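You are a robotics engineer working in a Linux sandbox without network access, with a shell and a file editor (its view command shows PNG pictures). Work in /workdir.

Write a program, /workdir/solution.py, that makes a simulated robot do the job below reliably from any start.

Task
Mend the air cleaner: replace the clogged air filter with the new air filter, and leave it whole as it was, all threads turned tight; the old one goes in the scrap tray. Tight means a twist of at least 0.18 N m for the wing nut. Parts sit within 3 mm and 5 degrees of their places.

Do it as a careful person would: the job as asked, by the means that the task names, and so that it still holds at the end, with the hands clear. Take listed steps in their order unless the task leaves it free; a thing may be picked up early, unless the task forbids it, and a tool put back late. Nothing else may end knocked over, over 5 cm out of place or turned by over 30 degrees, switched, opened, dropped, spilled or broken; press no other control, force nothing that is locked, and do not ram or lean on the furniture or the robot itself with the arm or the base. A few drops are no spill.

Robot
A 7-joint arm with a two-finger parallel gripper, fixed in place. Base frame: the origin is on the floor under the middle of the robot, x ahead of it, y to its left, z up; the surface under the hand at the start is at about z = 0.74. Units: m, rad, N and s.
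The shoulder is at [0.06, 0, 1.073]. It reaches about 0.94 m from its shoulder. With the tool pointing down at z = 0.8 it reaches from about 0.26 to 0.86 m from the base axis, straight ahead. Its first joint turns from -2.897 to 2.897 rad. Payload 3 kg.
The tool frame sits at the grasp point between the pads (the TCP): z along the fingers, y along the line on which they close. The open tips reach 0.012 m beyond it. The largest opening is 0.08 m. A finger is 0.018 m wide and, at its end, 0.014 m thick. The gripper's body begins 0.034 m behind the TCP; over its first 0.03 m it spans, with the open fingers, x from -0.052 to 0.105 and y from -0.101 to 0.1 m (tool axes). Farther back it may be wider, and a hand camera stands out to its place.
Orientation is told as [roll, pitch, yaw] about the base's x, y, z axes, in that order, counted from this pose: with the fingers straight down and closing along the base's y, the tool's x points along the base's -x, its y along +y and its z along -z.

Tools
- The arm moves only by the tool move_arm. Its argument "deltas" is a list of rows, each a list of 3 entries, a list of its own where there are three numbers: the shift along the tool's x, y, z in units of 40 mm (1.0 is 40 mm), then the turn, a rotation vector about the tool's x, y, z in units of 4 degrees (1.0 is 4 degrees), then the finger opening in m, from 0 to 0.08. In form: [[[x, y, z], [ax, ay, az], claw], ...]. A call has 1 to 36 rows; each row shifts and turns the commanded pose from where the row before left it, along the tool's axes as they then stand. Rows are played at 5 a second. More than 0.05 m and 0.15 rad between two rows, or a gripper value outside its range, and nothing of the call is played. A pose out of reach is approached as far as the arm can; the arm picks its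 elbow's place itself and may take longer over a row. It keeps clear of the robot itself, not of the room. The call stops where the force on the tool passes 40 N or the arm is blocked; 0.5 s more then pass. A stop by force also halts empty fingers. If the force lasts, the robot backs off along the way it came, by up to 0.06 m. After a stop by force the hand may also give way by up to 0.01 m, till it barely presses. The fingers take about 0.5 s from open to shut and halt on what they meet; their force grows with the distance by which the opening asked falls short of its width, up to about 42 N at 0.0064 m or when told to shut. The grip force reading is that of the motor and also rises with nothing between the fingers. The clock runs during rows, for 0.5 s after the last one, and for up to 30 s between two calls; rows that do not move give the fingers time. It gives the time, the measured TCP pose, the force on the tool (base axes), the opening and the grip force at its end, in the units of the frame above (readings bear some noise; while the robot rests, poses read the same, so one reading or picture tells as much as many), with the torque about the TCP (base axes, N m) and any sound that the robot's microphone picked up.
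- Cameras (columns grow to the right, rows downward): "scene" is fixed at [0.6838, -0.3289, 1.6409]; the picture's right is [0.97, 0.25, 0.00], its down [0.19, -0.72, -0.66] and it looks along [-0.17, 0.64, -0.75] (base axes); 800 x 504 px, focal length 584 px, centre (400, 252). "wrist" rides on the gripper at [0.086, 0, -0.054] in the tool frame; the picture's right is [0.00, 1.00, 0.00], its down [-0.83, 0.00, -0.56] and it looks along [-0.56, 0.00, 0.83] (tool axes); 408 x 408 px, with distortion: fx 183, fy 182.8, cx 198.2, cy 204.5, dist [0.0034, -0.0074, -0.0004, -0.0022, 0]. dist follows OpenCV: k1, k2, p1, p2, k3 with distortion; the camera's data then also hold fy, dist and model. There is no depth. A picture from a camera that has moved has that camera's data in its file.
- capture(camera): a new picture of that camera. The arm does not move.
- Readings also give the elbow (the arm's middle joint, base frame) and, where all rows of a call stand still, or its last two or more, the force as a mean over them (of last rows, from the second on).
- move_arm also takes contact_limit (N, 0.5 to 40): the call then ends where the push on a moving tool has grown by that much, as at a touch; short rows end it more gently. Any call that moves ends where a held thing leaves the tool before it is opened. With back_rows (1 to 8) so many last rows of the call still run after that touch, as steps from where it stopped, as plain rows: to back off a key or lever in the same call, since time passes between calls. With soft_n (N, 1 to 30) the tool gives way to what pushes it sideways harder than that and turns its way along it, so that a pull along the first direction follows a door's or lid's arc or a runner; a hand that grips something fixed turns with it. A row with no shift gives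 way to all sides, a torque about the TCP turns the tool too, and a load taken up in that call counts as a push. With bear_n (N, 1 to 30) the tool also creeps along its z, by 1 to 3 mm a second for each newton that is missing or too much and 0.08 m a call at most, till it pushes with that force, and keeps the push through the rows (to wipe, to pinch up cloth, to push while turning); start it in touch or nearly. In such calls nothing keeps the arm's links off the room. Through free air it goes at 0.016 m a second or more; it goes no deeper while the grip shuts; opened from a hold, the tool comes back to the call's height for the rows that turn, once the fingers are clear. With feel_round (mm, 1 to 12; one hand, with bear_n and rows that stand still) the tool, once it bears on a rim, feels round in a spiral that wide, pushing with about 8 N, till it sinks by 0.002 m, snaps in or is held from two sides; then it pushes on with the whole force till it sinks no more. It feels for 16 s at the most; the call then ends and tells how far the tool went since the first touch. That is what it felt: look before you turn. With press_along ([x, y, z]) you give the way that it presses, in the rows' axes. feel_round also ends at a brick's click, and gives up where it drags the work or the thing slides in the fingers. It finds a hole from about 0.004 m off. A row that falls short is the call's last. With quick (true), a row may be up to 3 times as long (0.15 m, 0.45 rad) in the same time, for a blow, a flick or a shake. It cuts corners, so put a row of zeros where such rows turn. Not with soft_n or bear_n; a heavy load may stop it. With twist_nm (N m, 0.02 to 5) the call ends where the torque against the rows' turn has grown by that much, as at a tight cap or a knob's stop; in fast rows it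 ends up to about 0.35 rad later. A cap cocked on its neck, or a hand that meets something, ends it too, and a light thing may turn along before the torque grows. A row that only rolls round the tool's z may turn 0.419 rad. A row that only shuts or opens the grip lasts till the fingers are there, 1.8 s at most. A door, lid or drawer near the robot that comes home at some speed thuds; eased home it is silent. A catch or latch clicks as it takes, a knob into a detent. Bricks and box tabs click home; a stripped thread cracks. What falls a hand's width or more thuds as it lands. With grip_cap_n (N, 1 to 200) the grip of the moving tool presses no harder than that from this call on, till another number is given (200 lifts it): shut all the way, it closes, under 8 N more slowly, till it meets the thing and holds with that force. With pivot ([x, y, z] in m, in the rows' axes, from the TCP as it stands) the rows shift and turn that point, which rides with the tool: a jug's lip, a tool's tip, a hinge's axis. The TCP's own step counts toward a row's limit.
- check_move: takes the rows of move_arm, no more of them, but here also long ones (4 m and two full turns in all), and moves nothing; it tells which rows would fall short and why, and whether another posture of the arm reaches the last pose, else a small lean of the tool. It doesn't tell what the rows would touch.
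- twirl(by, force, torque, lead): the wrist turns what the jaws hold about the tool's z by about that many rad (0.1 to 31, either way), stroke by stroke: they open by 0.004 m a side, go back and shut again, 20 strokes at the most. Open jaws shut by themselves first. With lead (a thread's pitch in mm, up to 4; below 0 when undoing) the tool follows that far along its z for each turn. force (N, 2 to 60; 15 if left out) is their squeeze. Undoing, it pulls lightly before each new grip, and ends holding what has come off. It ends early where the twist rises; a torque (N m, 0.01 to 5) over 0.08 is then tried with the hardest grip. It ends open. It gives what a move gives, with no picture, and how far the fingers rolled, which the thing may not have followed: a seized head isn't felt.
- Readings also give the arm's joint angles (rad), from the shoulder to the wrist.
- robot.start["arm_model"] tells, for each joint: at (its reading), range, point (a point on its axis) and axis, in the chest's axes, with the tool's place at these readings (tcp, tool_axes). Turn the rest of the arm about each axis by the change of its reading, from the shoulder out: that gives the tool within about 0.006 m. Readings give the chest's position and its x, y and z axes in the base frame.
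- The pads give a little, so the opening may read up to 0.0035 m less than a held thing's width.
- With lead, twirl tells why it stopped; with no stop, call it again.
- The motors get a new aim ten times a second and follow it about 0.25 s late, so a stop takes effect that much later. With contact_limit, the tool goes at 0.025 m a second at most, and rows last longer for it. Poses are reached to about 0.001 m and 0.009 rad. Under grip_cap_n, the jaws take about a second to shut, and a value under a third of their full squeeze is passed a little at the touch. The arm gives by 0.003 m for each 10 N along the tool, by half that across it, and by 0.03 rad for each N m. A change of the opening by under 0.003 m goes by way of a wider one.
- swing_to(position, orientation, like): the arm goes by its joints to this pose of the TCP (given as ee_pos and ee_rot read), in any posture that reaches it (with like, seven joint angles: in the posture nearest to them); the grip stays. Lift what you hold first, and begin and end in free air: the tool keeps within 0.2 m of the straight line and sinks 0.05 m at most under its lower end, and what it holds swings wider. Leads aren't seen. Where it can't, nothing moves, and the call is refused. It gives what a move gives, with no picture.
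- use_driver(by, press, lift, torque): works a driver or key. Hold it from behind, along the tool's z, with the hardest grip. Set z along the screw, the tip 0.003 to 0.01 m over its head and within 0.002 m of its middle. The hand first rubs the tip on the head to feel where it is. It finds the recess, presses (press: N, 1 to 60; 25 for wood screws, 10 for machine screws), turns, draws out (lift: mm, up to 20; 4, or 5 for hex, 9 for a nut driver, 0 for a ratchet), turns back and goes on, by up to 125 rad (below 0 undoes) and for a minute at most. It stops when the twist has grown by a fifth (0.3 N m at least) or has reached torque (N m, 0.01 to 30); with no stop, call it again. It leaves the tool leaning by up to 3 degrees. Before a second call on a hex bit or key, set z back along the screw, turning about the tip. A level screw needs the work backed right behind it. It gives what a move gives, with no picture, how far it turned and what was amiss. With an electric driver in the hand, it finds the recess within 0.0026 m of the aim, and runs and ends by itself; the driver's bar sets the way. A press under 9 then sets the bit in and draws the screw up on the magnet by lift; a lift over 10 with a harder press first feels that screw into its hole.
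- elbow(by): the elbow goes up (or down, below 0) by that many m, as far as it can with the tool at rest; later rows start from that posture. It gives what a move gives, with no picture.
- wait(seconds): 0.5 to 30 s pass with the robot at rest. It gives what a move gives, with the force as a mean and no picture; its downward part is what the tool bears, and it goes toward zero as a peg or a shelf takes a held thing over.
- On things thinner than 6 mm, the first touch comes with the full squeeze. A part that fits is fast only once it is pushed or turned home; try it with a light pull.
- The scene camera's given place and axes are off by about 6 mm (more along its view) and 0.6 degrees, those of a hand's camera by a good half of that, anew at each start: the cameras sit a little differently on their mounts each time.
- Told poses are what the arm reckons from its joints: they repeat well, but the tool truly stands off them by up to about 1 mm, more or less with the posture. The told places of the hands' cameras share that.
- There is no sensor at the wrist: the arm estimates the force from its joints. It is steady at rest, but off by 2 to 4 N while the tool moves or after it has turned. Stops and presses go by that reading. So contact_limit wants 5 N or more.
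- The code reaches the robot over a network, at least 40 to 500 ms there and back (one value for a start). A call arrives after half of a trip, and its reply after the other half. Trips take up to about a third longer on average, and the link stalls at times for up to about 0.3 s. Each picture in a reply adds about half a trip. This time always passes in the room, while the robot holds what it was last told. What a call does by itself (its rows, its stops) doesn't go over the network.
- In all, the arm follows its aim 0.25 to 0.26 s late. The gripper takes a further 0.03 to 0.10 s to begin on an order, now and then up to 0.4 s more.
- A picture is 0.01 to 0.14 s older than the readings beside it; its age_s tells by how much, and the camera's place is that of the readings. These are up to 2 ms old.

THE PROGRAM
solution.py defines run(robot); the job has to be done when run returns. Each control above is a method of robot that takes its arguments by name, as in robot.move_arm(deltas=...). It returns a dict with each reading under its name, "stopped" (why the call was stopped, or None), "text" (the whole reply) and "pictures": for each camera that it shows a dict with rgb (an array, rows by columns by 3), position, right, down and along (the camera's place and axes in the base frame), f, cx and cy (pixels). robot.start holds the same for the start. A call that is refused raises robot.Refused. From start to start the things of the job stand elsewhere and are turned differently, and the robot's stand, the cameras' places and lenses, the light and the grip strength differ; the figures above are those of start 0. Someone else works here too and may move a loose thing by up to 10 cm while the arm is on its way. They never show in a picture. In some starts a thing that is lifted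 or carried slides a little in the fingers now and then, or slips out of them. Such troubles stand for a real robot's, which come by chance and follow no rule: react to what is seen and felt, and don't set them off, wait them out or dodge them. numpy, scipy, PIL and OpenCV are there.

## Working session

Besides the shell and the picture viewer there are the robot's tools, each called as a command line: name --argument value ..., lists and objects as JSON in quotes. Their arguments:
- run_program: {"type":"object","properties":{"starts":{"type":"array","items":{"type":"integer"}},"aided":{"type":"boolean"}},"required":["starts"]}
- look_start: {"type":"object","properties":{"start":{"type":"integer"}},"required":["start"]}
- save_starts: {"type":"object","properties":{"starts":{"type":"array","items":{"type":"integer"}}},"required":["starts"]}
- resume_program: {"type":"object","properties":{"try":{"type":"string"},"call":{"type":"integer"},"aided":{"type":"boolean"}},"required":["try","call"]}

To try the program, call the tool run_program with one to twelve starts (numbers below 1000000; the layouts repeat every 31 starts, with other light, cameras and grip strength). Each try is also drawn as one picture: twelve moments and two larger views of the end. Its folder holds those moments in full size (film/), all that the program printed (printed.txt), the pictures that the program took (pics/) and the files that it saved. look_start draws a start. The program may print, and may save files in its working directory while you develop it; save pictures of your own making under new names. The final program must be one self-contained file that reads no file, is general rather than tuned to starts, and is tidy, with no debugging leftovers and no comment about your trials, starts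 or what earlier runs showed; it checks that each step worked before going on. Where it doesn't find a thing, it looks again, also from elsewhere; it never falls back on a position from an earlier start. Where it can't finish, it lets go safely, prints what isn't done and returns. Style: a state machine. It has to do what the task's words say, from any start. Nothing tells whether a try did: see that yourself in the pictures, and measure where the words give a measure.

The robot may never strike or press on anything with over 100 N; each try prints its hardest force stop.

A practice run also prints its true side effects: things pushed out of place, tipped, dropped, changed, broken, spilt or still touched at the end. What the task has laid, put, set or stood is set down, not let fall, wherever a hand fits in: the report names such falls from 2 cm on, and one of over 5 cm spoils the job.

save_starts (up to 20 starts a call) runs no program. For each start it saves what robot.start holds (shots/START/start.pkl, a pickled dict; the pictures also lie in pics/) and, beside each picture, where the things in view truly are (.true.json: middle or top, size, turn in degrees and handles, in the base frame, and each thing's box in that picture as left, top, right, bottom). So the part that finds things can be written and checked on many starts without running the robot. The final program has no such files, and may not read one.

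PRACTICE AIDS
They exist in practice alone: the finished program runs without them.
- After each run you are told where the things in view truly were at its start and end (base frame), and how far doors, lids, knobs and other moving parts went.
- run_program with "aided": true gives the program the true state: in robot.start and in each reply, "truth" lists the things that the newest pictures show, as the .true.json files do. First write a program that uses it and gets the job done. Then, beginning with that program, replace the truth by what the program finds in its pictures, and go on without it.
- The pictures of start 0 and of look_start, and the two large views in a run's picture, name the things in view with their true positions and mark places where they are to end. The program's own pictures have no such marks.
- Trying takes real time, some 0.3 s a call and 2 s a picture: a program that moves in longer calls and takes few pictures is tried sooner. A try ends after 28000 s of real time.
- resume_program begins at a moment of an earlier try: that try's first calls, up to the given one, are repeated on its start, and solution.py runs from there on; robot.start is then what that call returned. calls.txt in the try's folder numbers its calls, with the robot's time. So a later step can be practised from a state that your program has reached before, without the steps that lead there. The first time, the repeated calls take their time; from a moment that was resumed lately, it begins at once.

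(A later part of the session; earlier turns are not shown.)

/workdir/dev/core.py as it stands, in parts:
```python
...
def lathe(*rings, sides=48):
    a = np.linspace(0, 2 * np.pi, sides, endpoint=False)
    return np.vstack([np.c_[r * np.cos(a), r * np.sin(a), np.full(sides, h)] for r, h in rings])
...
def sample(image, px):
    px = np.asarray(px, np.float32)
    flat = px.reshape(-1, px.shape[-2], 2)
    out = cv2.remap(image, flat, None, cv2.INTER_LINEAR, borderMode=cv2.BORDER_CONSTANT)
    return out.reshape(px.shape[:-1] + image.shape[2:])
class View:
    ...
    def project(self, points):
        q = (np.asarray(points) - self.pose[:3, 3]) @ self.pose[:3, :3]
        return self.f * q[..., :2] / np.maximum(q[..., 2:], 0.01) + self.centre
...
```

```bash
cd /workdir && cat dev/geo.py && cat dev/blue.py && cat solution.py | head -120 && cat dev/lm.py dev/mont.py
```

```text
import sys; sys.path.insert(0,'dev')
from core import *
import pickle
np.set_printoptions(precision=2,suppress=True,linewidth=200)
AX={3:(.1368,.5778),5:(.2865,.6786),7:(.5059,.3118),9:(.1865,.5284),10:(.5781,-.2366),23:(.3118,-.5056)}
def cover(g): return [lathe((g[0],g[6]),(g[0],g[1]),(g[0]-g[2],g[1]+g[2])),lathe((g[3],g[1]),(g[3],g[4]-g[5]),(g[3]-g[5],g[4]))]
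g0=[0.0375,0.055,0.004,0.023,0.077,0.003,0.011]
def calib(s,g,idx=None,extra=False,show=False,cen=None):
    L=pickle.load(open(f'runs/008_start{s}/log.pkl','rb'))
    V=[View(o['pictures']['wrist']) for t,c,o,r in L if c=='wrist'][:8]
    if idx: V=[V[i] for i in idx]
    P=cover(g); x=np.zeros(11)
    c0=V[0].centre.copy()+(cen if cen is not None else 0)
    for v in V: v.red=cv2.GaussianBlur(v.rgb[...,0]-1.5*v.rgb[...,1],(0,0),0.6)
    def setx(x):
        for v in V: v.pose=v.told@nudge(x[:6]); v.f=183*(1+x[8]); v.centre=c0+x[9:11]*100
        return pose([AX[s][0]+x[6],AX[s][1]+x[7],0.815])
    for reach in (10,5,2.5,2):
        T=setx(x); obs=[]
        for v in V:
            X,n=v.outline(P,T); k=X[:,2]>g[6]+0.002; X,n=X[k],n[k]
            e,st=v.edges(v.red,v.project(apply(T,X)),n,reach); k=st>12; obs.append((X[k],n[k],e[k]))
        def res(x):
            T=setx(x)
            return np.concatenate([((v.project(apply(T,X))-e)*n).sum(1) for v,(X,n,e) in zip(V,obs)]+[x[:3]/0.003*2,x[3:6]/0.006*2,x[8:]*(1 if extra else 1e5)])
        r=least_squares(res,x,loss='soft_l1',f_scale=0.5); x=r.x
    T=setx(x)
    if show:
        ims=[]
        for v,(X,n,e) in zip(V,obs):
            c=v.project(T[:3,3]+[0,0,.05]).astype(int); c=np.clip(c,70,338)
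            im=cv2.resize(v.rgb[c[1]-70:c[1]+70,c[0]-70:c[0]+70,::-1].astype(np.uint8),None,fx=3.5,fy=3.5,interpolation=cv2.INTER_CUBIC)
            for p in v.project(apply(T,np.vstack(P))): cv2.circle(im,tuple(((p-c+70.5)*3.5).astype(int)),1,(0,255,0),-1)
            ims.append(im)
        cv2.imwrite('dev/a.png',np.vstack([np.hstack(ims[:4]),np.hstack(ims[4:])]))
    return x,np.mean(np.minimum(abs(r.fun),1.5)),V
if __name__=='__main__':
    for s in AX:
        for ex in (0,1):
            x,c,_=calib(s,g0,extra=ex,show=s==10 and not ex); print(s,x*1000,round(c,3))
import pickle,numpy as np,cv2
def blue(rgb):
    f=cv2.GaussianBlur(rgb.astype(np.float32),(0,0),0.8)+8
    return np.log(f[...,2]/f[...,0])
def show(b): return cv2.applyColorMap(np.clip((b+0.2)/0.8*255,0,255).astype(np.uint8),cv2.COLORMAP_TURBO)
ims=[]
for s in (0,4,5,7,8,10,11,21):
    r=pickle.load(open(f'shots/{s}/start.pkl','rb'))['pictures']['wrist']['rgb'];b=blue(r);ims.append(show(b-np.median(b[400:])))
L=pickle.load(open('runs/005_start0/log.pkl','rb'))
for k in (6,7,8,18):
    b=blue(L[k][2]['pictures']['wrist']['rgb']);ims.append(show(b-np.median(b[400:])))
for s in (2,4,19,22):
    r=pickle.load(open(f'shots/{s}/start.pkl','rb'))['pictures']['scene']['rgb'];b=blue(r)
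    ims.append(show(b-np.percentile(b,25))[96:,200:608])
cv2.imwrite('dev/a.png',np.vstack([np.hstack(ims[i:i+4]) for i in range(0,16,4)]))
import numpy as np, pickle
from scipy.spatial.transform import Rotation as Ro
np.set_printoptions(precision=4,suppress=True,linewidth=200)
R0=np.diag([-1.,1,-1])
def Rof(rpy): return Ro.from_euler('xyz',rpy).as_matrix()@R0
def Rdown(yaw): return Rof([0,0,yaw])
class Arm:
    watch='wing nut'
    def __init__(s,robot):
        s.r=robot; s.last=robot.start; s.claw=0.08; s.log=[]; s.sync()
    def sync(s): s.cp,s.cR=s.p,s.R
    def note(s,tag,o,full=False):
        s.last=o
        if full: print(tag,o['text'])
        else:
            extra=[l for l in o['text'].split('\n') if l.split(':')[0] not in ('t','ee_pos','ee_rot','ft_force','moment','gripper_width','grip_force','joint angles','elbow','chest position','chest axes',"joints allow a turn about the tool's z of")]
            print(tag,o['t'],o['ee_pos'],o['ee_rot'],'F',o['ft_force'],'M',o['moment'],'w',o['gripper_width'],o['grip_force'],'q7',o['joint angles'][6],[e[:260] for e in extra],[(t['centre'],t['yaw'],t['tilt'],t['foot_top_z']) for t in o.get('truth',[]) if t['name']==s.watch])
        return o
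    @property
    def p(s): return np.array(s.last['ee_pos'])
    @property
    def R(s): return Rof(s.last['ee_rot'])
    def go(s,p,R=None,claw=None,step=0.04,rstep=0.14,tag='go',full=False,**kw):
        if claw is not None: s.claw=claw
        p0,Ra=s.p,s.R
        if R is None: R=Ra
        rv=Ro.from_matrix(Ra.T@R).as_rotvec()
        n=int(max(1,np.ceil(np.linalg.norm(np.array(p)-p0)/step),np.ceil(np.linalg.norm(rv)/rstep)))
        rows=[];Rc=Ra
        for i in range(n):
            rows.append([list(Rc.T@(np.array(p)-p0)/n/0.04),list(np.degrees(rv/n)/4),s.claw]);Rc=Rc@Ro.from_rotvec(rv/n).as_matrix()
        rows=[[[float(x) for x in a],[float(x) for x in b],float(c)] for a,b,c in rows]
        for i in range(0,n,36):
            o=s.note(f'{tag} {np.array(p)}',s.r.move_arm(deltas=rows[i:i+36],**kw),full)
            if o['stopped']: s.sync(); return o
        s.cp,s.cR=np.array(p,float),R
        return o
    def roll(s,ang,dz=0,step=0.4,**kw):
        n=int(np.ceil(abs(ang)/step))
        o=s.note(f'roll {ang:.2f}',s.r.move_arm(deltas=[[[0,0,dz/n/0.04],[0,0,float(np.degrees(ang/n)/4)],s.claw]]*n,**kw))
        s.cp=s.cp+s.cR[:,2]*dz; s.cR=s.cR@Ro.from_rotvec([0,0,ang]).as_matrix()
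        if o['stopped'] or 'bear_n' in kw: s.sync()
        return o
    def fine(s,p,R=None,tol=0.0003):
        R=s.R if R is None else R
        for i in range(5):
            s.go(p,R)
            if np.linalg.norm(s.p-p)<tol: break
    def grip(s,claw,n=1,**kw):
        s.claw=claw
        return s.note('grip',s.r.move_arm(deltas=[[[0,0,0],[0,0,0],claw]]*n,**kw))
    def cap(s,cam='wrist',tag=''):
        o=s.r.capture(camera=cam); s.log.append((tag,cam,o,{k:v for k,v in s.last.items() if k!='pictures'}))
        pickle.dump(s.log,open('log.pkl','wb'))
        ([(t['name'],t.get('centre'),t.get('yaw'),t.get('tilt')) for t in o.get('truth',[]) if 'scrap' not in t['name']])
        return o
def truth(o,n):
    for t in o['truth']:
        if t['name']==n: return t
def run(robot):
    a=Arm(robot); a.note=lambda t,o,f=False: (setattr(a,'last',o),o)[1]
    t=truth(robot.start,'wing nut'); c=np.array(t['centre'])[:2]; yaw=np.radians(t['yaw'])
    E=Ro.from_euler('z',yaw).as_matrix()[:2,:2]
    F=yaw+np.pi/2
    for dx,dy,z,dyaw in [(0,0,1.12,0),(0,0,1.02,0),(0,0.07,0.95,0),(0,0,0.94,-1.4),(0.06,0,0.95,-1.4),(0,0,0.94,1.4),(-0.06,0,0.95,1.4),(0,0,0.935,0)]:
        a.go([*(c+E@[dx,dy]),z],Rdown(F+dyaw)); a.last=robot.wait(seconds=0.5); a.cap()
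        if z>1.1: a.cap('scene')
    a.go([*c,0.94],Rdown(F-np.pi/2),claw=0.04); a.go([*c,0.907],Rdown(F-np.pi/2),step=0.01); a.cap(); a.grip(0); p0=a.p; a.cap(); q0=a.last['joint angles']
    a.roll(-np.pi,-0.0005); a.cap()
    print('AX',c,p0,a.p,(p0+a.p)/2,a.last['gripper_width'],a.last['grip_force'],q0,a.last['joint angles'])
import sys,pickle
from PIL import Image,ImageDraw
# lm.py log out scale cols idx...
L=pickle.load(open(sys.argv[1],'rb'));out,sc,cols=sys.argv[2],float(sys.argv[3]),int(sys.argv[4])
ims=[]
for k in sys.argv[5:]:
    tag,cam,o,_=L[int(k)]
    i=Image.fromarray(o['pictures'][cam]['rgb'])
    if cam=='scene': i=i.crop((200,80,608,488))
    i=i.resize((int(i.width*sc),int(i.height*sc)),Image.BICUBIC)
    ImageDraw.Draw(i).text((3,3),k+' '+tag,fill=(255,255,0))
    ims.append(i)
w=max(i.width for i in ims);h=max(i.height for i in ims)
M=Image.new('RGB',(w*cols,h*((len(ims)+cols-1)//cols)))
for k,i in enumerate(ims): M.paste(i,(k%cols*w,k//cols*h))
M.save(out)
import sys,glob
from PIL import Image,ImageDraw
# mont.py out scale cols crop(l,t,r,b or -) files...
out,sc,cols,crop=sys.argv[1],float(sys.argv[2]),int(sys.argv[3]),sys.argv[4]
ims=[]
for f in sys.argv[5:]:
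    i=Image.open(f).convert('RGB')
    if crop!='-': i=i.crop(tuple(map(int,crop.split(','))))
    i=i.resize((int(i.width*sc),int(i.height*sc)),Image.BICUBIC)
    ImageDraw.Draw(i).text((3,3),'/'.join(f.split('/')[-3:]),fill=(255,255,0))
    ims.append(i)
w=max(i.width for i in ims);h=max(i.height for i in ims)
M=Image.new('RGB',(w*cols,h*((len(ims)+cols-1)//cols)))
for k,i in enumerate(ims): M.paste(i,(k%cols*w,k//cols*h))
M.save(out)
```

View /workdir/start0/pics/000_scene.png

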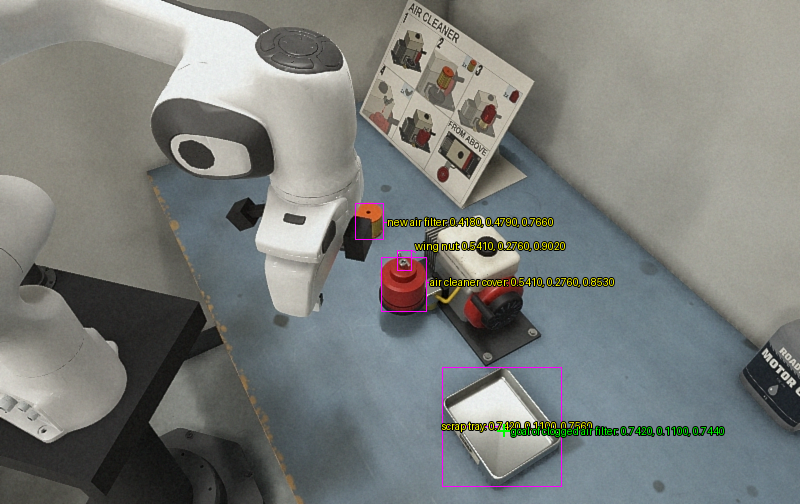

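View /workdir/start0/pics/000_wrist.png

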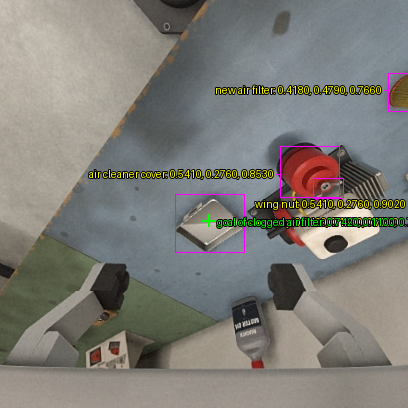

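```bash
cd /workdir && python dev/mont.py dev/a.png 0.62 4 - $(for s in 1 2 3 4 5 6 7 8 9 10 11 12 13 14 15 16; do echo shots/$s/pics/000_scene.png; done) && python dev/mont.py dev/b.png 0.62 4 - $(for s in 17 18 19 20 21 22 23 24 25 26 27 28 29 30; do echo shots/$s/pics/000_scene.png; done)
```

```text
(no output)
```

View /workdir/dev/a.png

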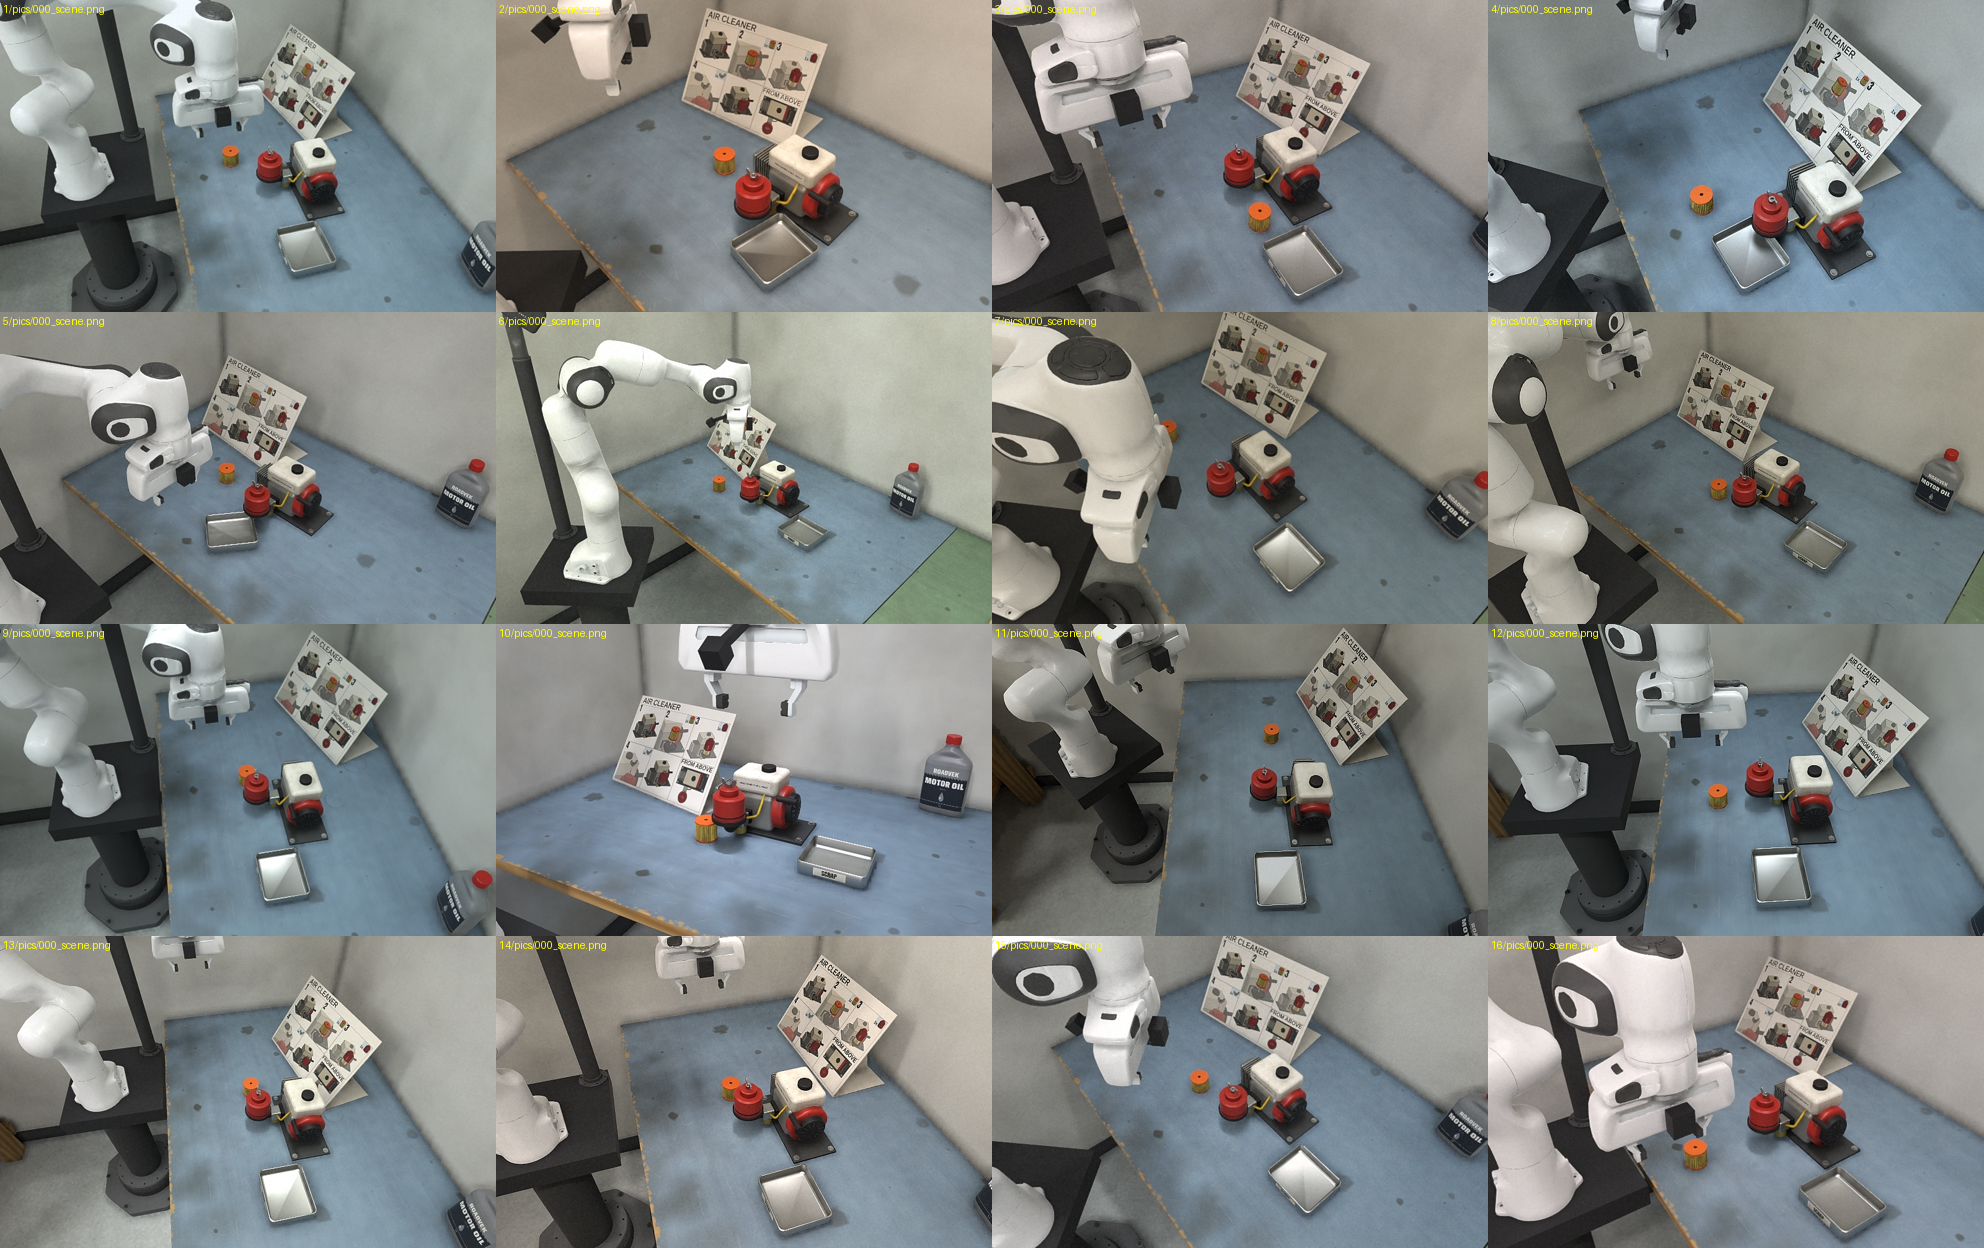

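View /workdir/dev/b.png

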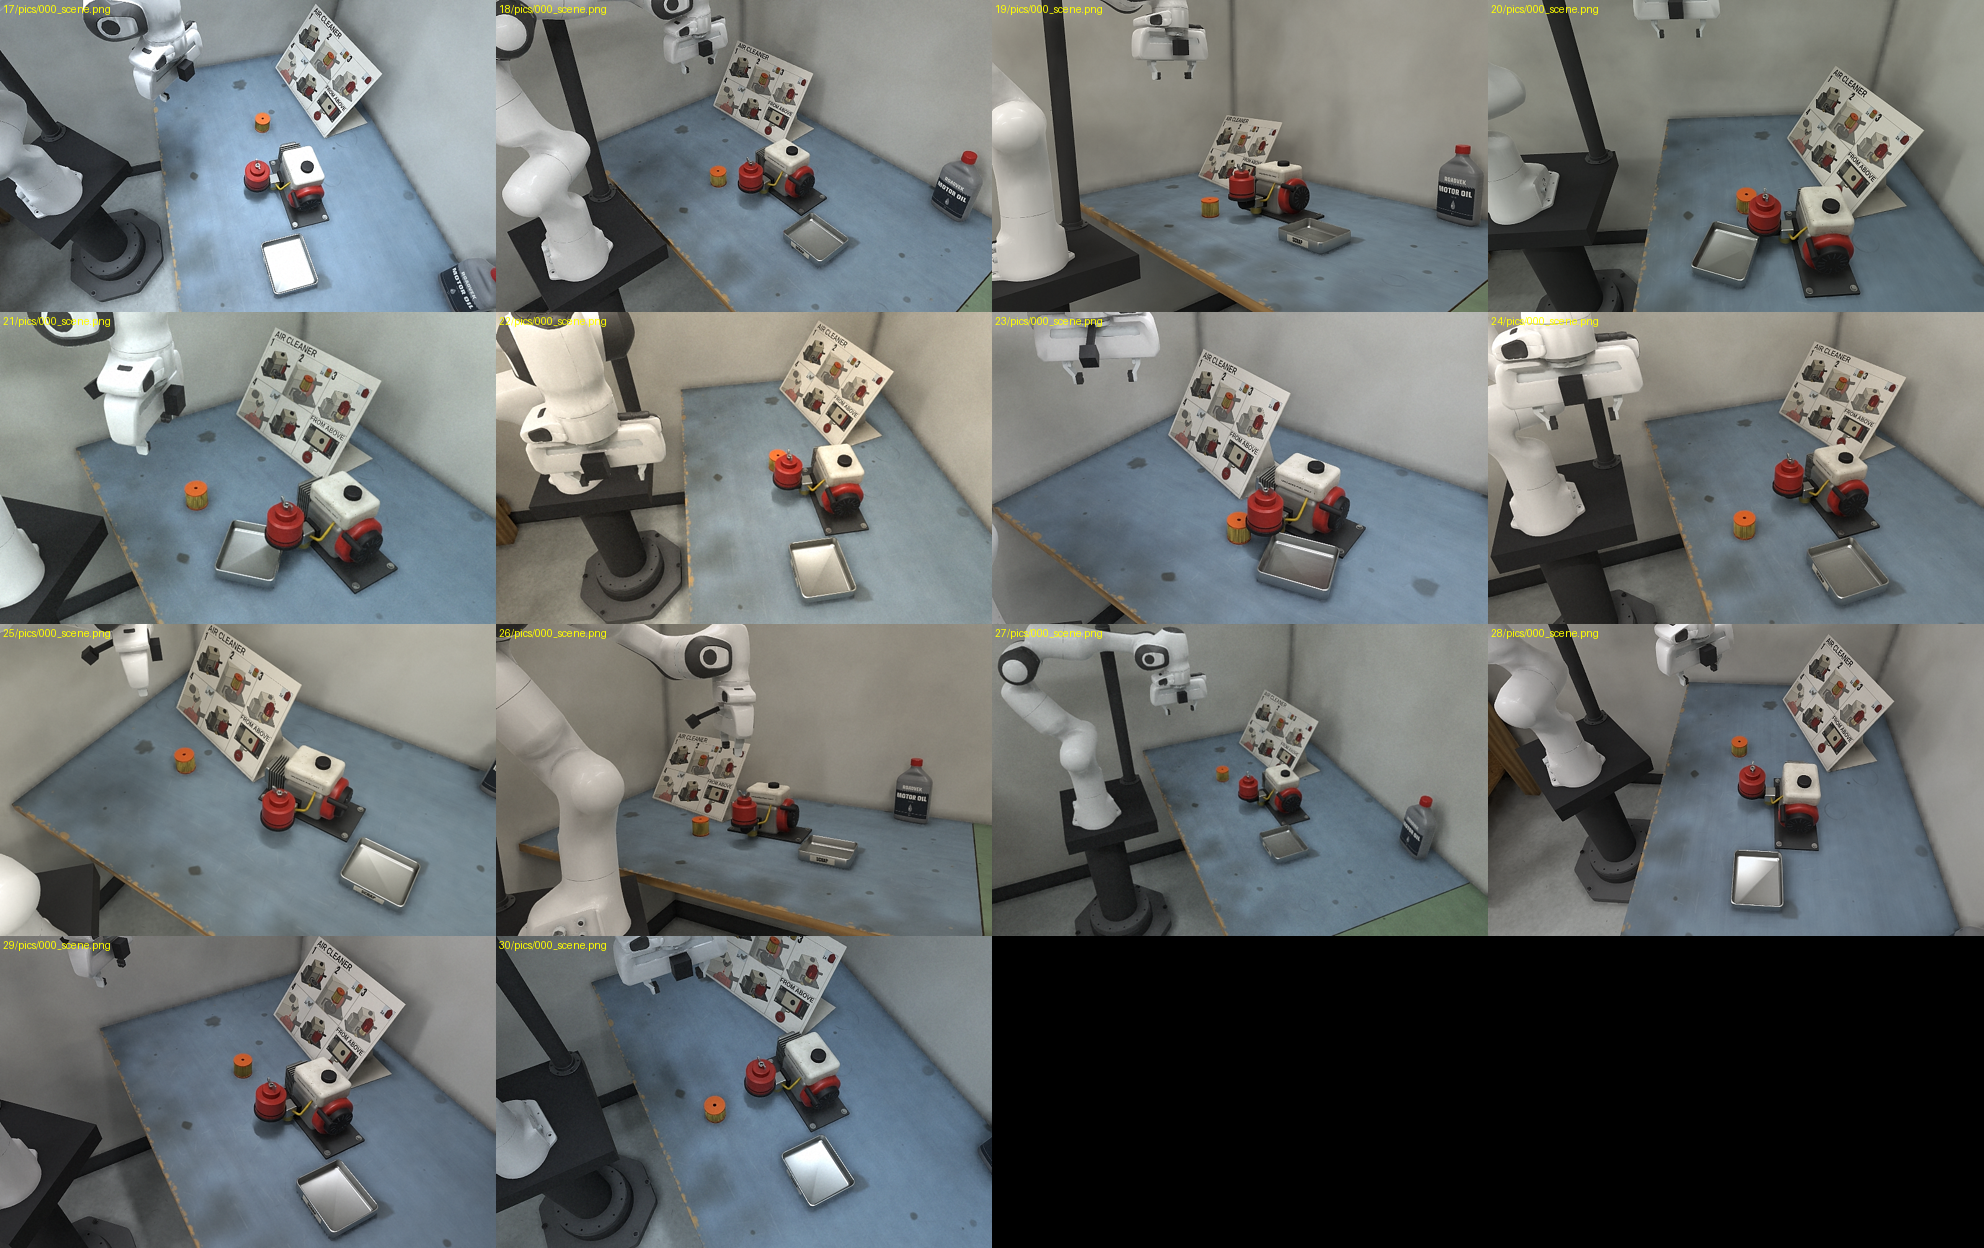

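```bash
cd /workdir && python dev/lm.py runs/006_start0/log.pkl dev/a.png 0.8 6 $(seq 0 28) && python dev/lm.py runs/005_start0/log.pkl dev/b.png 0.8 6 $(seq 0 22)
```

```text
(no output)
```

View /workdir/dev/a.png

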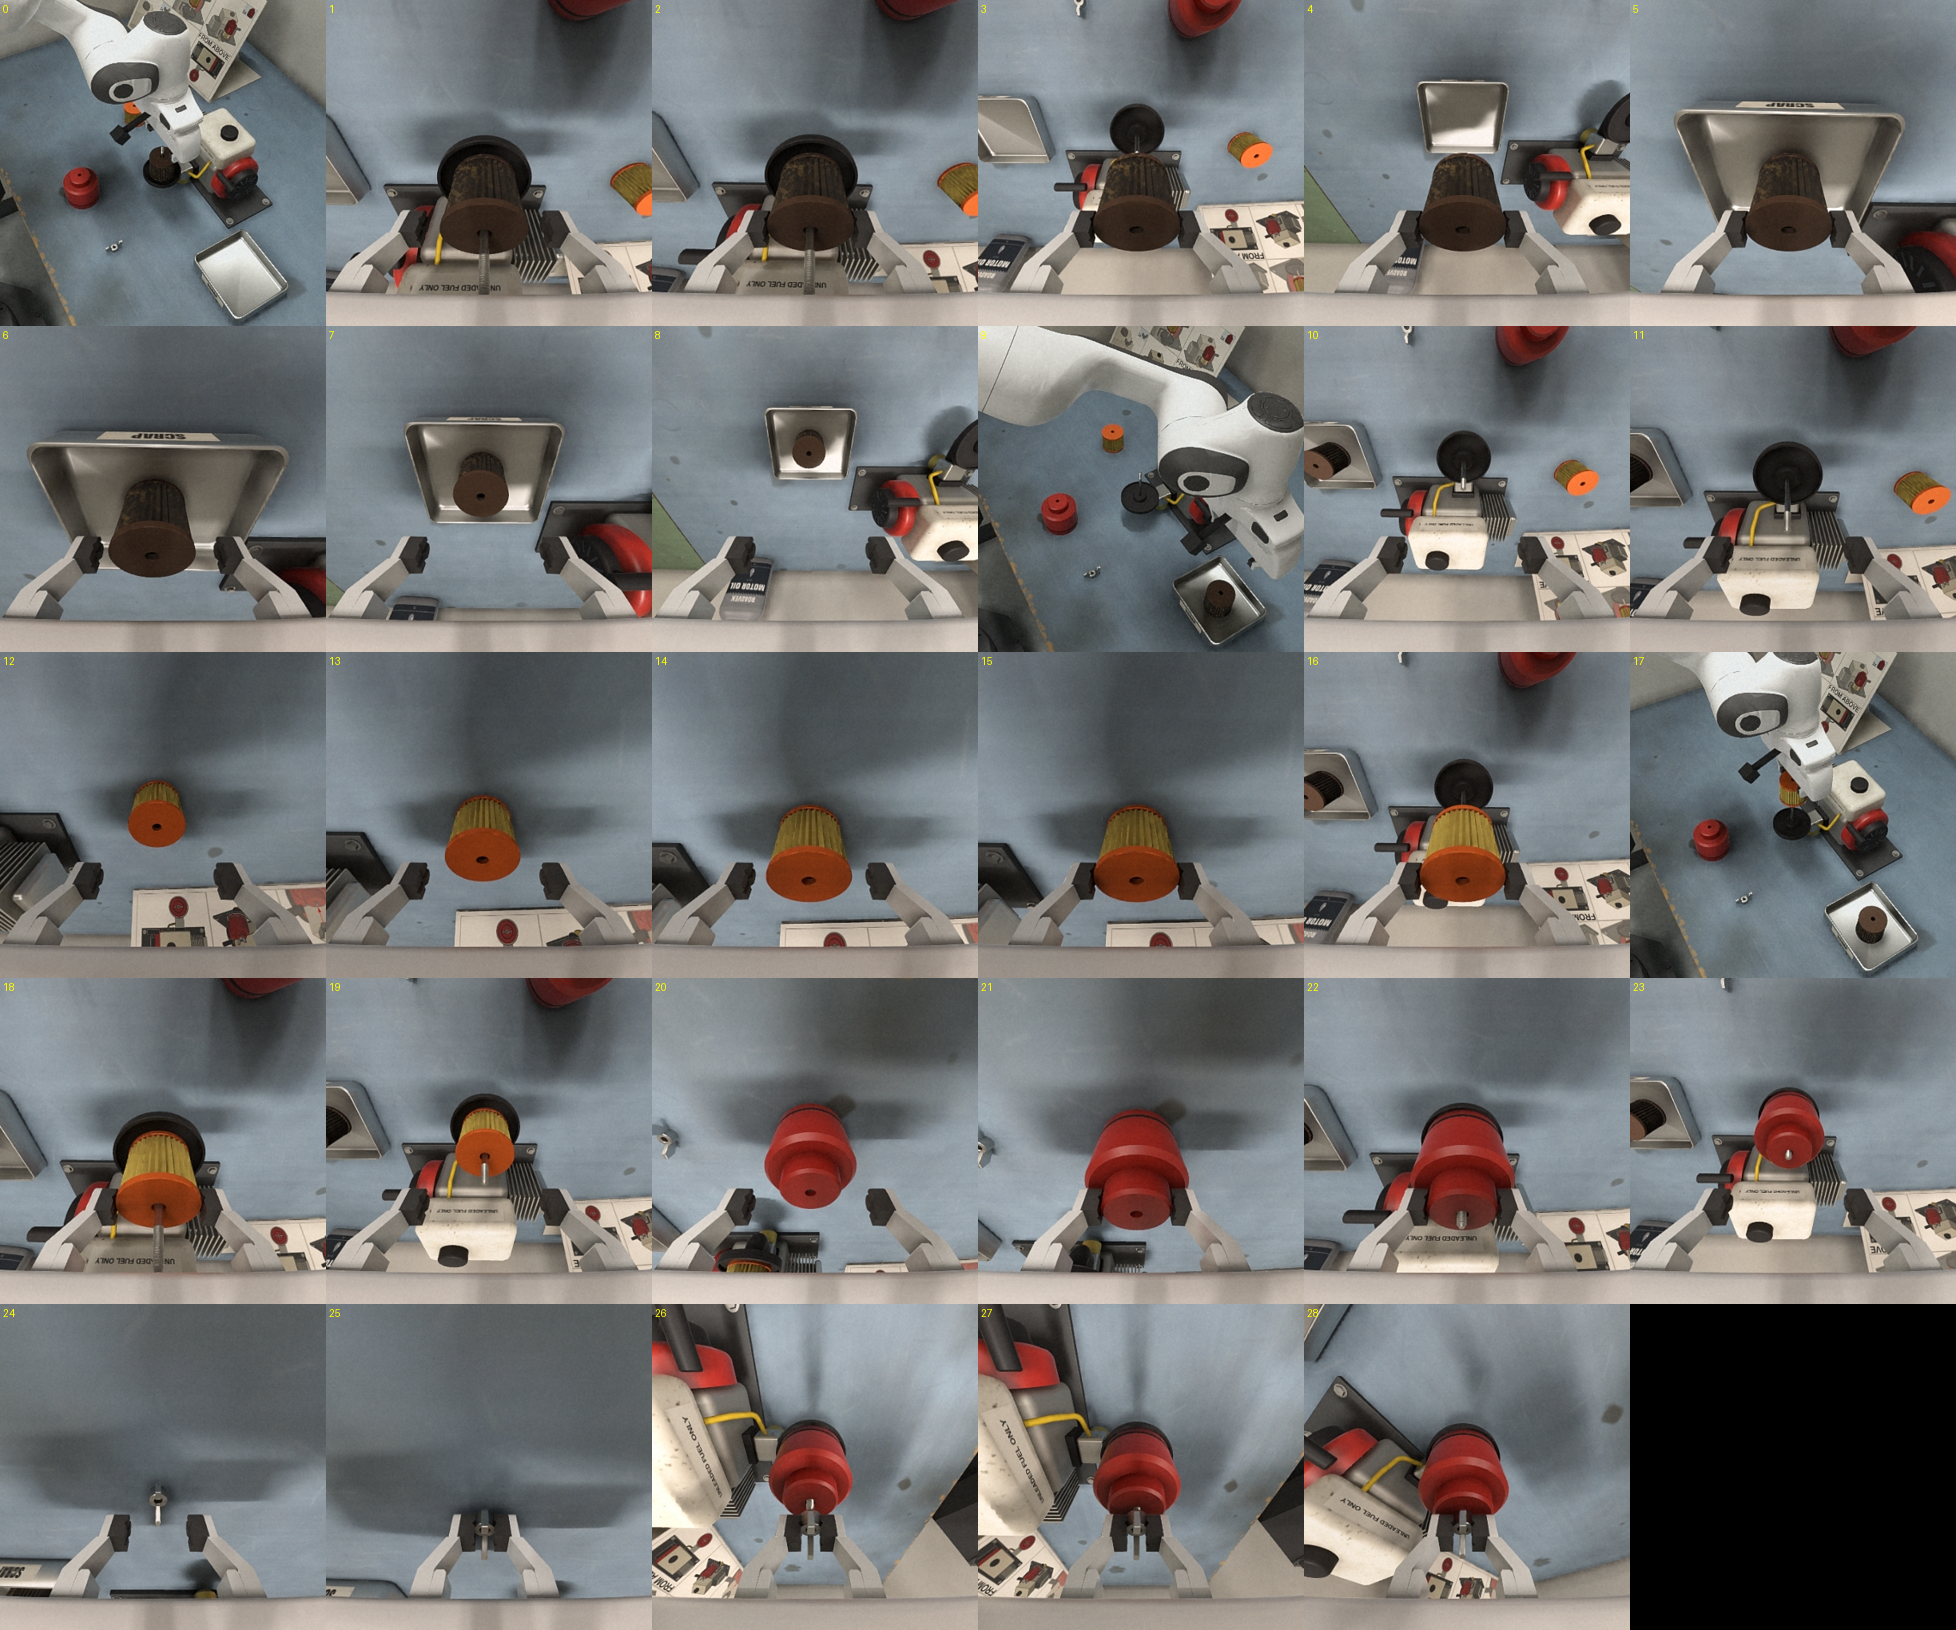

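View /workdir/dev/b.png

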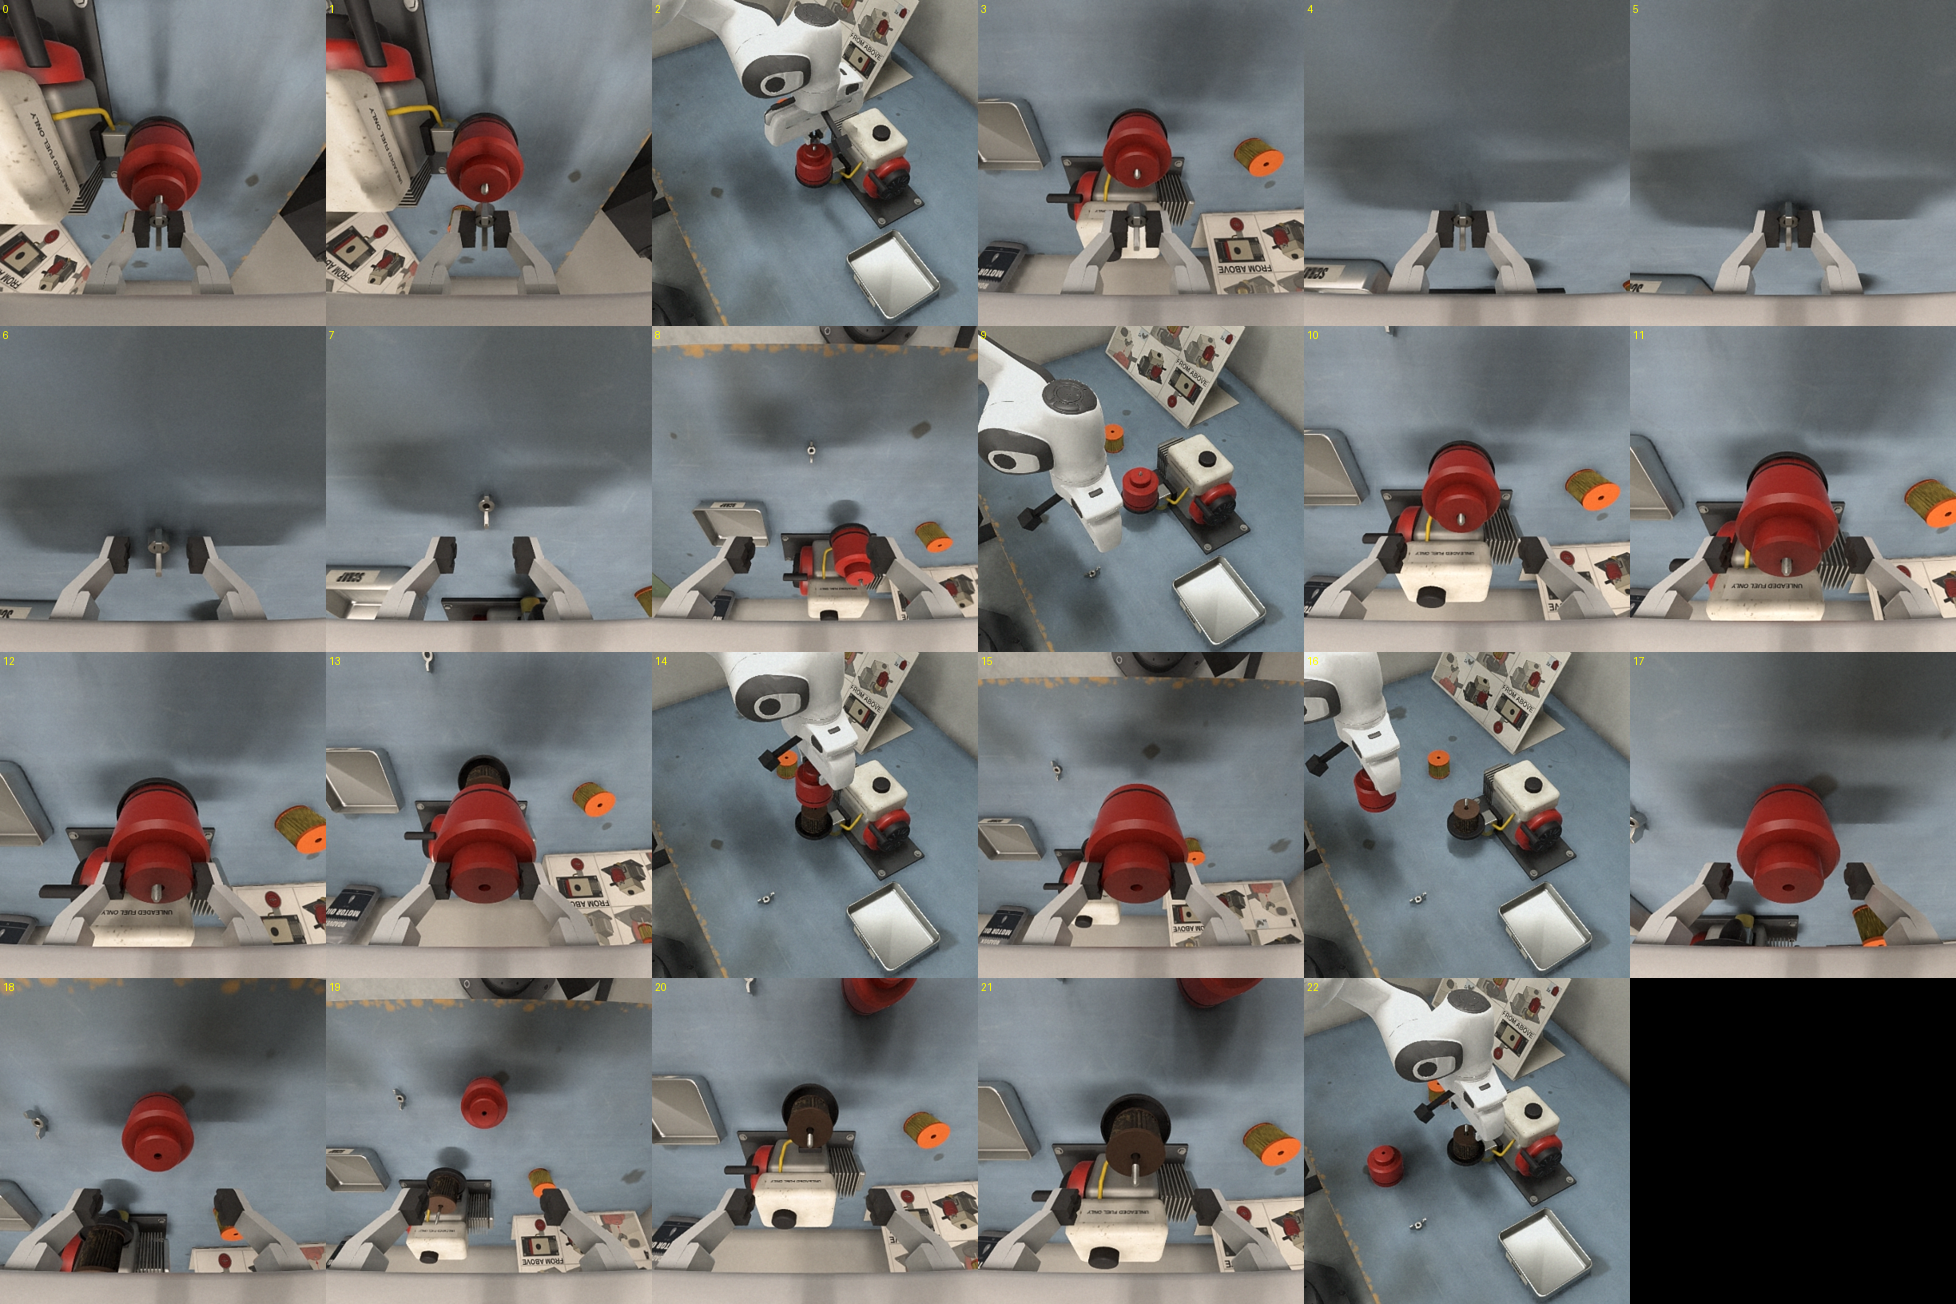

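```bash
cd /workdir && cat > dev/stats.py <<'E'
import sys; sys.path.insert(0,'dev')
from core import *
import pickle,json
np.set_printoptions(precision=2,suppress=True,linewidth=220)
for s in range(31):
    st=pickle.load(open(f'shots/{s}/start.pkl','rb'))
    tr={}
    for c in ('scene','wrist'):
        j=json.load(open(f'shots/{s}/pics/000_{c}.true.json'))
        j=j if isinstance(j,list) else j.get('things',j)
        for t in j: tr[t['name']]=t
    out=[]
    for c in ('scene','wrist'):
        v=View(st['pictures'][c]); L=np.log(cv2.GaussianBlur(v.rgb,(0,0),0.8)+8)
        uv=np.dstack([L[...,0]-L[...,1],L[...,1]-L[...,2],L.mean(2)])
        if c=='wrist': w=np.median(uv[400:].reshape(-1,3),0)
        else:
            g=uv.reshape(-1,3); b=-(g[:,0]+g[:,1]); lo,hi=np.percentile(b,[15,35]); w=np.median(g[(b>lo)&(b<hi)],0)
        def at(p): return np.median(sample(uv,v.project(p)),0)-w*[1,1,0]
        cc=np.array(tr['air cleaner cover']['centre'])
        o=[w,at(cc+lathe((0.02,0.0)))]
        if 'new air filter' in tr: o+=[at(np.array(tr['new air filter']['centre'])+lathe((0.018,0.026)))]
        out.append(' '.join(map(str,o)))
    lf=tr.get('air cleaner leaflet')
    print(s,np.array(st['ee_pos']),np.array(st['ee_rot']),cc[2],' | '.join(out))
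E
python dev/stats.py; cat shots/2/pics/000_scene.true.json | head -c 2500
```

```text
0 [0.49 0.08 1.1 ] [ 0.    0.   -0.01] 0.853 [0.01 0.07 4.99] [1.03 0.06 4.13] [0.4  0.54 4.47] | [0.05 0.05 5.05] [1.01 0.1  4.47] [-0.05 -0.05  0.  ]
1 [0.39 0.4  1.14] [0. 0. 0.] 0.853 [-0.04  0.04  5.07] [0.96 0.04 4.42] [0.66 0.59 4.74] | [-0.02  0.05  5.  ] [0.92 0.06 4.6 ] [ 0.02 -0.05  0.  ]
2 [0.33 0.23 1.17] [0. 0. 0.] 0.853 [0.08 0.11 4.97] [1.11 0.09 4.41] [0.67 0.61 4.74] | [0.05 0.07 5.  ] [1.   0.07 4.36] [0.67 0.61 4.75]
3 [0.29 0.31 1.18] [0. 0. 0.] 0.853 [0.04 0.04 5.05] [1.08 0.08 4.32] [0.7  0.69 4.73] | [-0.01  0.    4.94] [1.03 0.09 4.45] [0.68 0.61 4.89]
4 [0.34 0.38 1.12] [-0.  0.  0.] 0.853 [-0.05  0.01  4.95] [0.97 0.04 4.52] [0.68 0.62 4.86] | [-0.03  0.02  4.78] [1.06 0.07 4.31] [0.68 0.61 4.85]
5 [0.3  0.38 1.1 ] [ 0. -0.  0.] 0.853 [0.   0.05 5.01] [1.07 0.07 4.28] [0.7  0.63 4.66] | [0.01 0.03 4.67] [1.07 0.09 4.04] [-0.01 -0.03  0.  ]
6 [0.49 0.24 1.12] [0. 0. 0.] 0.853 [-0.01  0.09  5.17] [1.23 0.08 4.14] [-0.11 -0.14  4.92] | [-0.03  0.07  4.96] [0.9  0.04 4.34] [0.72 0.59 4.57]
7 [0.46 0.02 1.16] [ 0.  0. -0.] 0.853 [0.03 0.1  4.97] [1.02 0.09 4.16] [0.47 0.57 4.37] | [0.02 0.08 4.83] [1.07 0.1  4.09] [-0.02 -0.08  0.  ]
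8 [-0.17  0.45  1.16] [0. 0. 0.] 0.853 [0.02 0.1  4.98] [1.08 0.08 4.15] [0.72 0.7  4.51] | [0.05 0.14 4.76] [1.03 0.09 3.89] [0.68 0.58 4.61]
9 [0.16 0.41 1.11] [0. 0. 0.] 0.853 [-0.05  0.03  5.04] [1.01 0.04 4.32] [0.7  0.58 4.7 ] | [-0.06 -0.    4.58] [0.92 0.06 4.27] [0.69 0.55 4.6 ]
10 [ 0.25 -0.45  1.17] [0. 0. 0.] 0.853 [0.01 0.01 5.12] [1.08 0.07 4.35] [0.64 0.17 4.73] | [0.05 0.04 5.4 ] [1.06 0.08 4.42] [0.64 0.37 4.83]
11 [0.39 0.13 1.19] [0. 0. 0.] 0.853 [0.01 0.07 4.81] [0.93 0.02 4.29] [-0.11 -0.1   4.74] | [0.05 0.08 5.11] [1.01 0.08 4.46] [0.66 0.6  4.77]
12 [0.3  0.47 1.11] [-0.  0.  0.] 0.853 [-0.03  0.03  4.91] [1.05 0.07 4.19] [0.71 0.69 4.73] | [-0.03  0.02  4.75] [0.85 0.03 3.99] [0.67 0.57 4.82]
13 [-0.03  0.39  1.15] [0. 0. 0.] 0.853 [0.   0.05 5.03] [0.98 0.06 4.44] [0.69 0.69 4.82] | [0.   0.04 4.82] [1.06 0.1  4.07] [0.68 0.64 4.82]
14 [0.05 0.51 1.12] [0. 0. 0.] 0.853 [0.04 0.07 5.03] [1.1  0.09 4.39] [0.31 0.08 4.91] | [0.   0.03 4.78] [0.96 0.06 4.4 ] [0.7  0.57 4.72]
15 [0.4  0.19 1.18] [-0.  0.  0.] 0.853 [0.   0.03 5.06] [1.03 0.08 4.43] [0.69 0.62 4.76] | [-0.04 -0.03  4.95] [1.01 0.08 4.59] [0.68 0.61 4.89]
16 [0.41 0.18 1.09] [0. 0. 0.] 0.853 [0.04 0.04 5.09] [1.04 0.09 4.42] [0.65 0.63 4.79] | [0.05 0.03 4.92] [-0.05 -0.03  0.  ] [-0.05 -0.03  0.  ]
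17 [0.39 0.32 1.14] [0. 0. 0.] 0.853 [-0.05 -0.02  5.08] [0.89 0.04 4.77] [0.6  0.52 5.  ] | [-0.03 -0.    4.99] [1.02 0.08 4.68] [0.53 0.55 5.05]
18 [-0.01  0.5   1.17] [ 0. -0.  0.] 0.853 [-0.01  0.04  4.99] [1.11 0.09 4.3 ] [0.44 0.21 4.79] | [-0.02  0.02  4.7 ] [0.99 0.05 4.09] [0.69 0.56 4.6 ]
19 [0.15 0.34 1.18] [0. 0. 0.] 0.853 [0.02 0.07 4.98] [1.03 0.06 4.06] [0.68 0.59 4.67] | [0.03 0.05 4.7 ] [1.01 0.07 4.28] [0.69 0.59 4.62]
20 [-0.06  0.49  1.18] [0. 0. 0.] 0.853 [-0.01  0.08  4.91] [1.14 0.09 4.13] [0.69 0.52 4.62] | [-0.    0.05  4.67] [0.99 0.06 4.08] [0.69 0.6  4.57]
21 [0.39 0.12 1.1 ] [0. 0. 0.] 0.853 [-0.04  0.04  5.07] [1.08 0.06 4.37] [0.71 0.67 4.75] | [-0.01  0.04  5.12] [1.04 0.09 4.44] [0.68 0.6  4.91]
22 [0.46 0.24 1.12] [0. 0. 0.] 0.853 [0.05 0.11 5.07] [1.05 0.08 4.52] [0.57 0.46 4.92] | [0.01 0.07 4.85] [-0.01 -0.07  0.  ] [-0.01 -0.07  0.  ]
23 [ 0.37 -0.22  1.14] [0. 0. 0.] 0.853 [-0.    0.03  5.03] [1.11 0.07 4.16] [0.71 0.64 4.68] | [-0.03  0.    5.26] [1.   0.07 4.49] [0.7  0.62 4.76]
24 [0.37 0.17 1.17] [0. 0. 0.] 0.853 [0.03 0.08 5.01] [1.13 0.07 4.05] [0.71 0.73 4.62] | [0.05 0.1  4.75] [-0.05 -0.1   0.  ] [0.7  0.66 4.64]
25 [0.35 0.44 1.09] [ 0.  0. -0.] 0.853 [0.01 0.07 5.03] [1.07 0.05 4.31] [0.71 0.67 4.6 ] | [-0.03  0.04  4.74] [0.9  0.04 3.92] [0.7  0.59 4.61]
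26 [0.4  0.11 1.09] [0. 0. 0.] 0.853 [0.04 0.09 4.9 ] [1.05 0.07 4.25] [0.02 0.01 4.58] | [-0.    0.07  5.  ] [1.04 0.09 4.41] [0.72 0.7  4.7 ]
27 [0.1  0.37 1.16] [0. 0. 0.] 0.853 [-0.02  0.04  4.89] [1.08 0.05 3.98] [0.71 0.63 4.51] | [0.02 0.05 4.74] [1.02 0.07 4.29] [0.69 0.56 4.67]
28 [0.37 0.32 1.13] [0. 0. 0.] 0.853 [0.02 0.04 4.85] [1.09 0.08 4.12] [0.5  0.28 4.69] | [0.05 0.1  4.83] [1.   0.07 4.33] [0.7  0.59 4.71]
29 [0.19 0.41 1.1 ] [0. 0. 0.] 0.853 [0.   0.02 4.81] [1.08 0.08 3.96] [0.71 0.64 4.63] | [0.   0.07 4.7 ] [1.02 0.07 3.85] [0.71 0.7  4.48]
30 [0.1  0.48 1.16] [ 0. -0. -0.] 0.853 [-0.06 -0.03  4.87] [1.01 0.06 4.32] [0.72 0.63 4.68] | [-0.03 -0.03  4.76] [0.96 0.05 4.3 ] [0.68 0.51 4.76]
{"time_s": 0.0, "things": [{"name": "new air filter", "centre": [0.474, 0.477, 0.766], "size": [0.056, 0.056, 0.052], "yaw": 9.0, "tilt": 0, "foot_top_z": [0.74, 0.792], "box": [351, 237, 386, 283]}, {"name": "air cleaner cover", "centre": [0.541, 0.277, 0.853], "size": [0.076, 0.074, 0.077], "yaw": -45.0, "tilt": 0, "foot_top_z": [0.815, 0.892], "box": [386, 278, 444, 349]}, {"name": "wing nut", "centre": [0.541, 0.277, 0.902], "size": [0.038, 0.013, 0.021], "yaw": -45.0, "tilt": 0, "foot_top_z": [0.892, 0.913], "box": [404, 269, 427, 293]}, {"name": "scrap", "top": [0.584, 0.198, 0.744], "size": [0.144, 0.124], "yaw": -144.0}]}
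```

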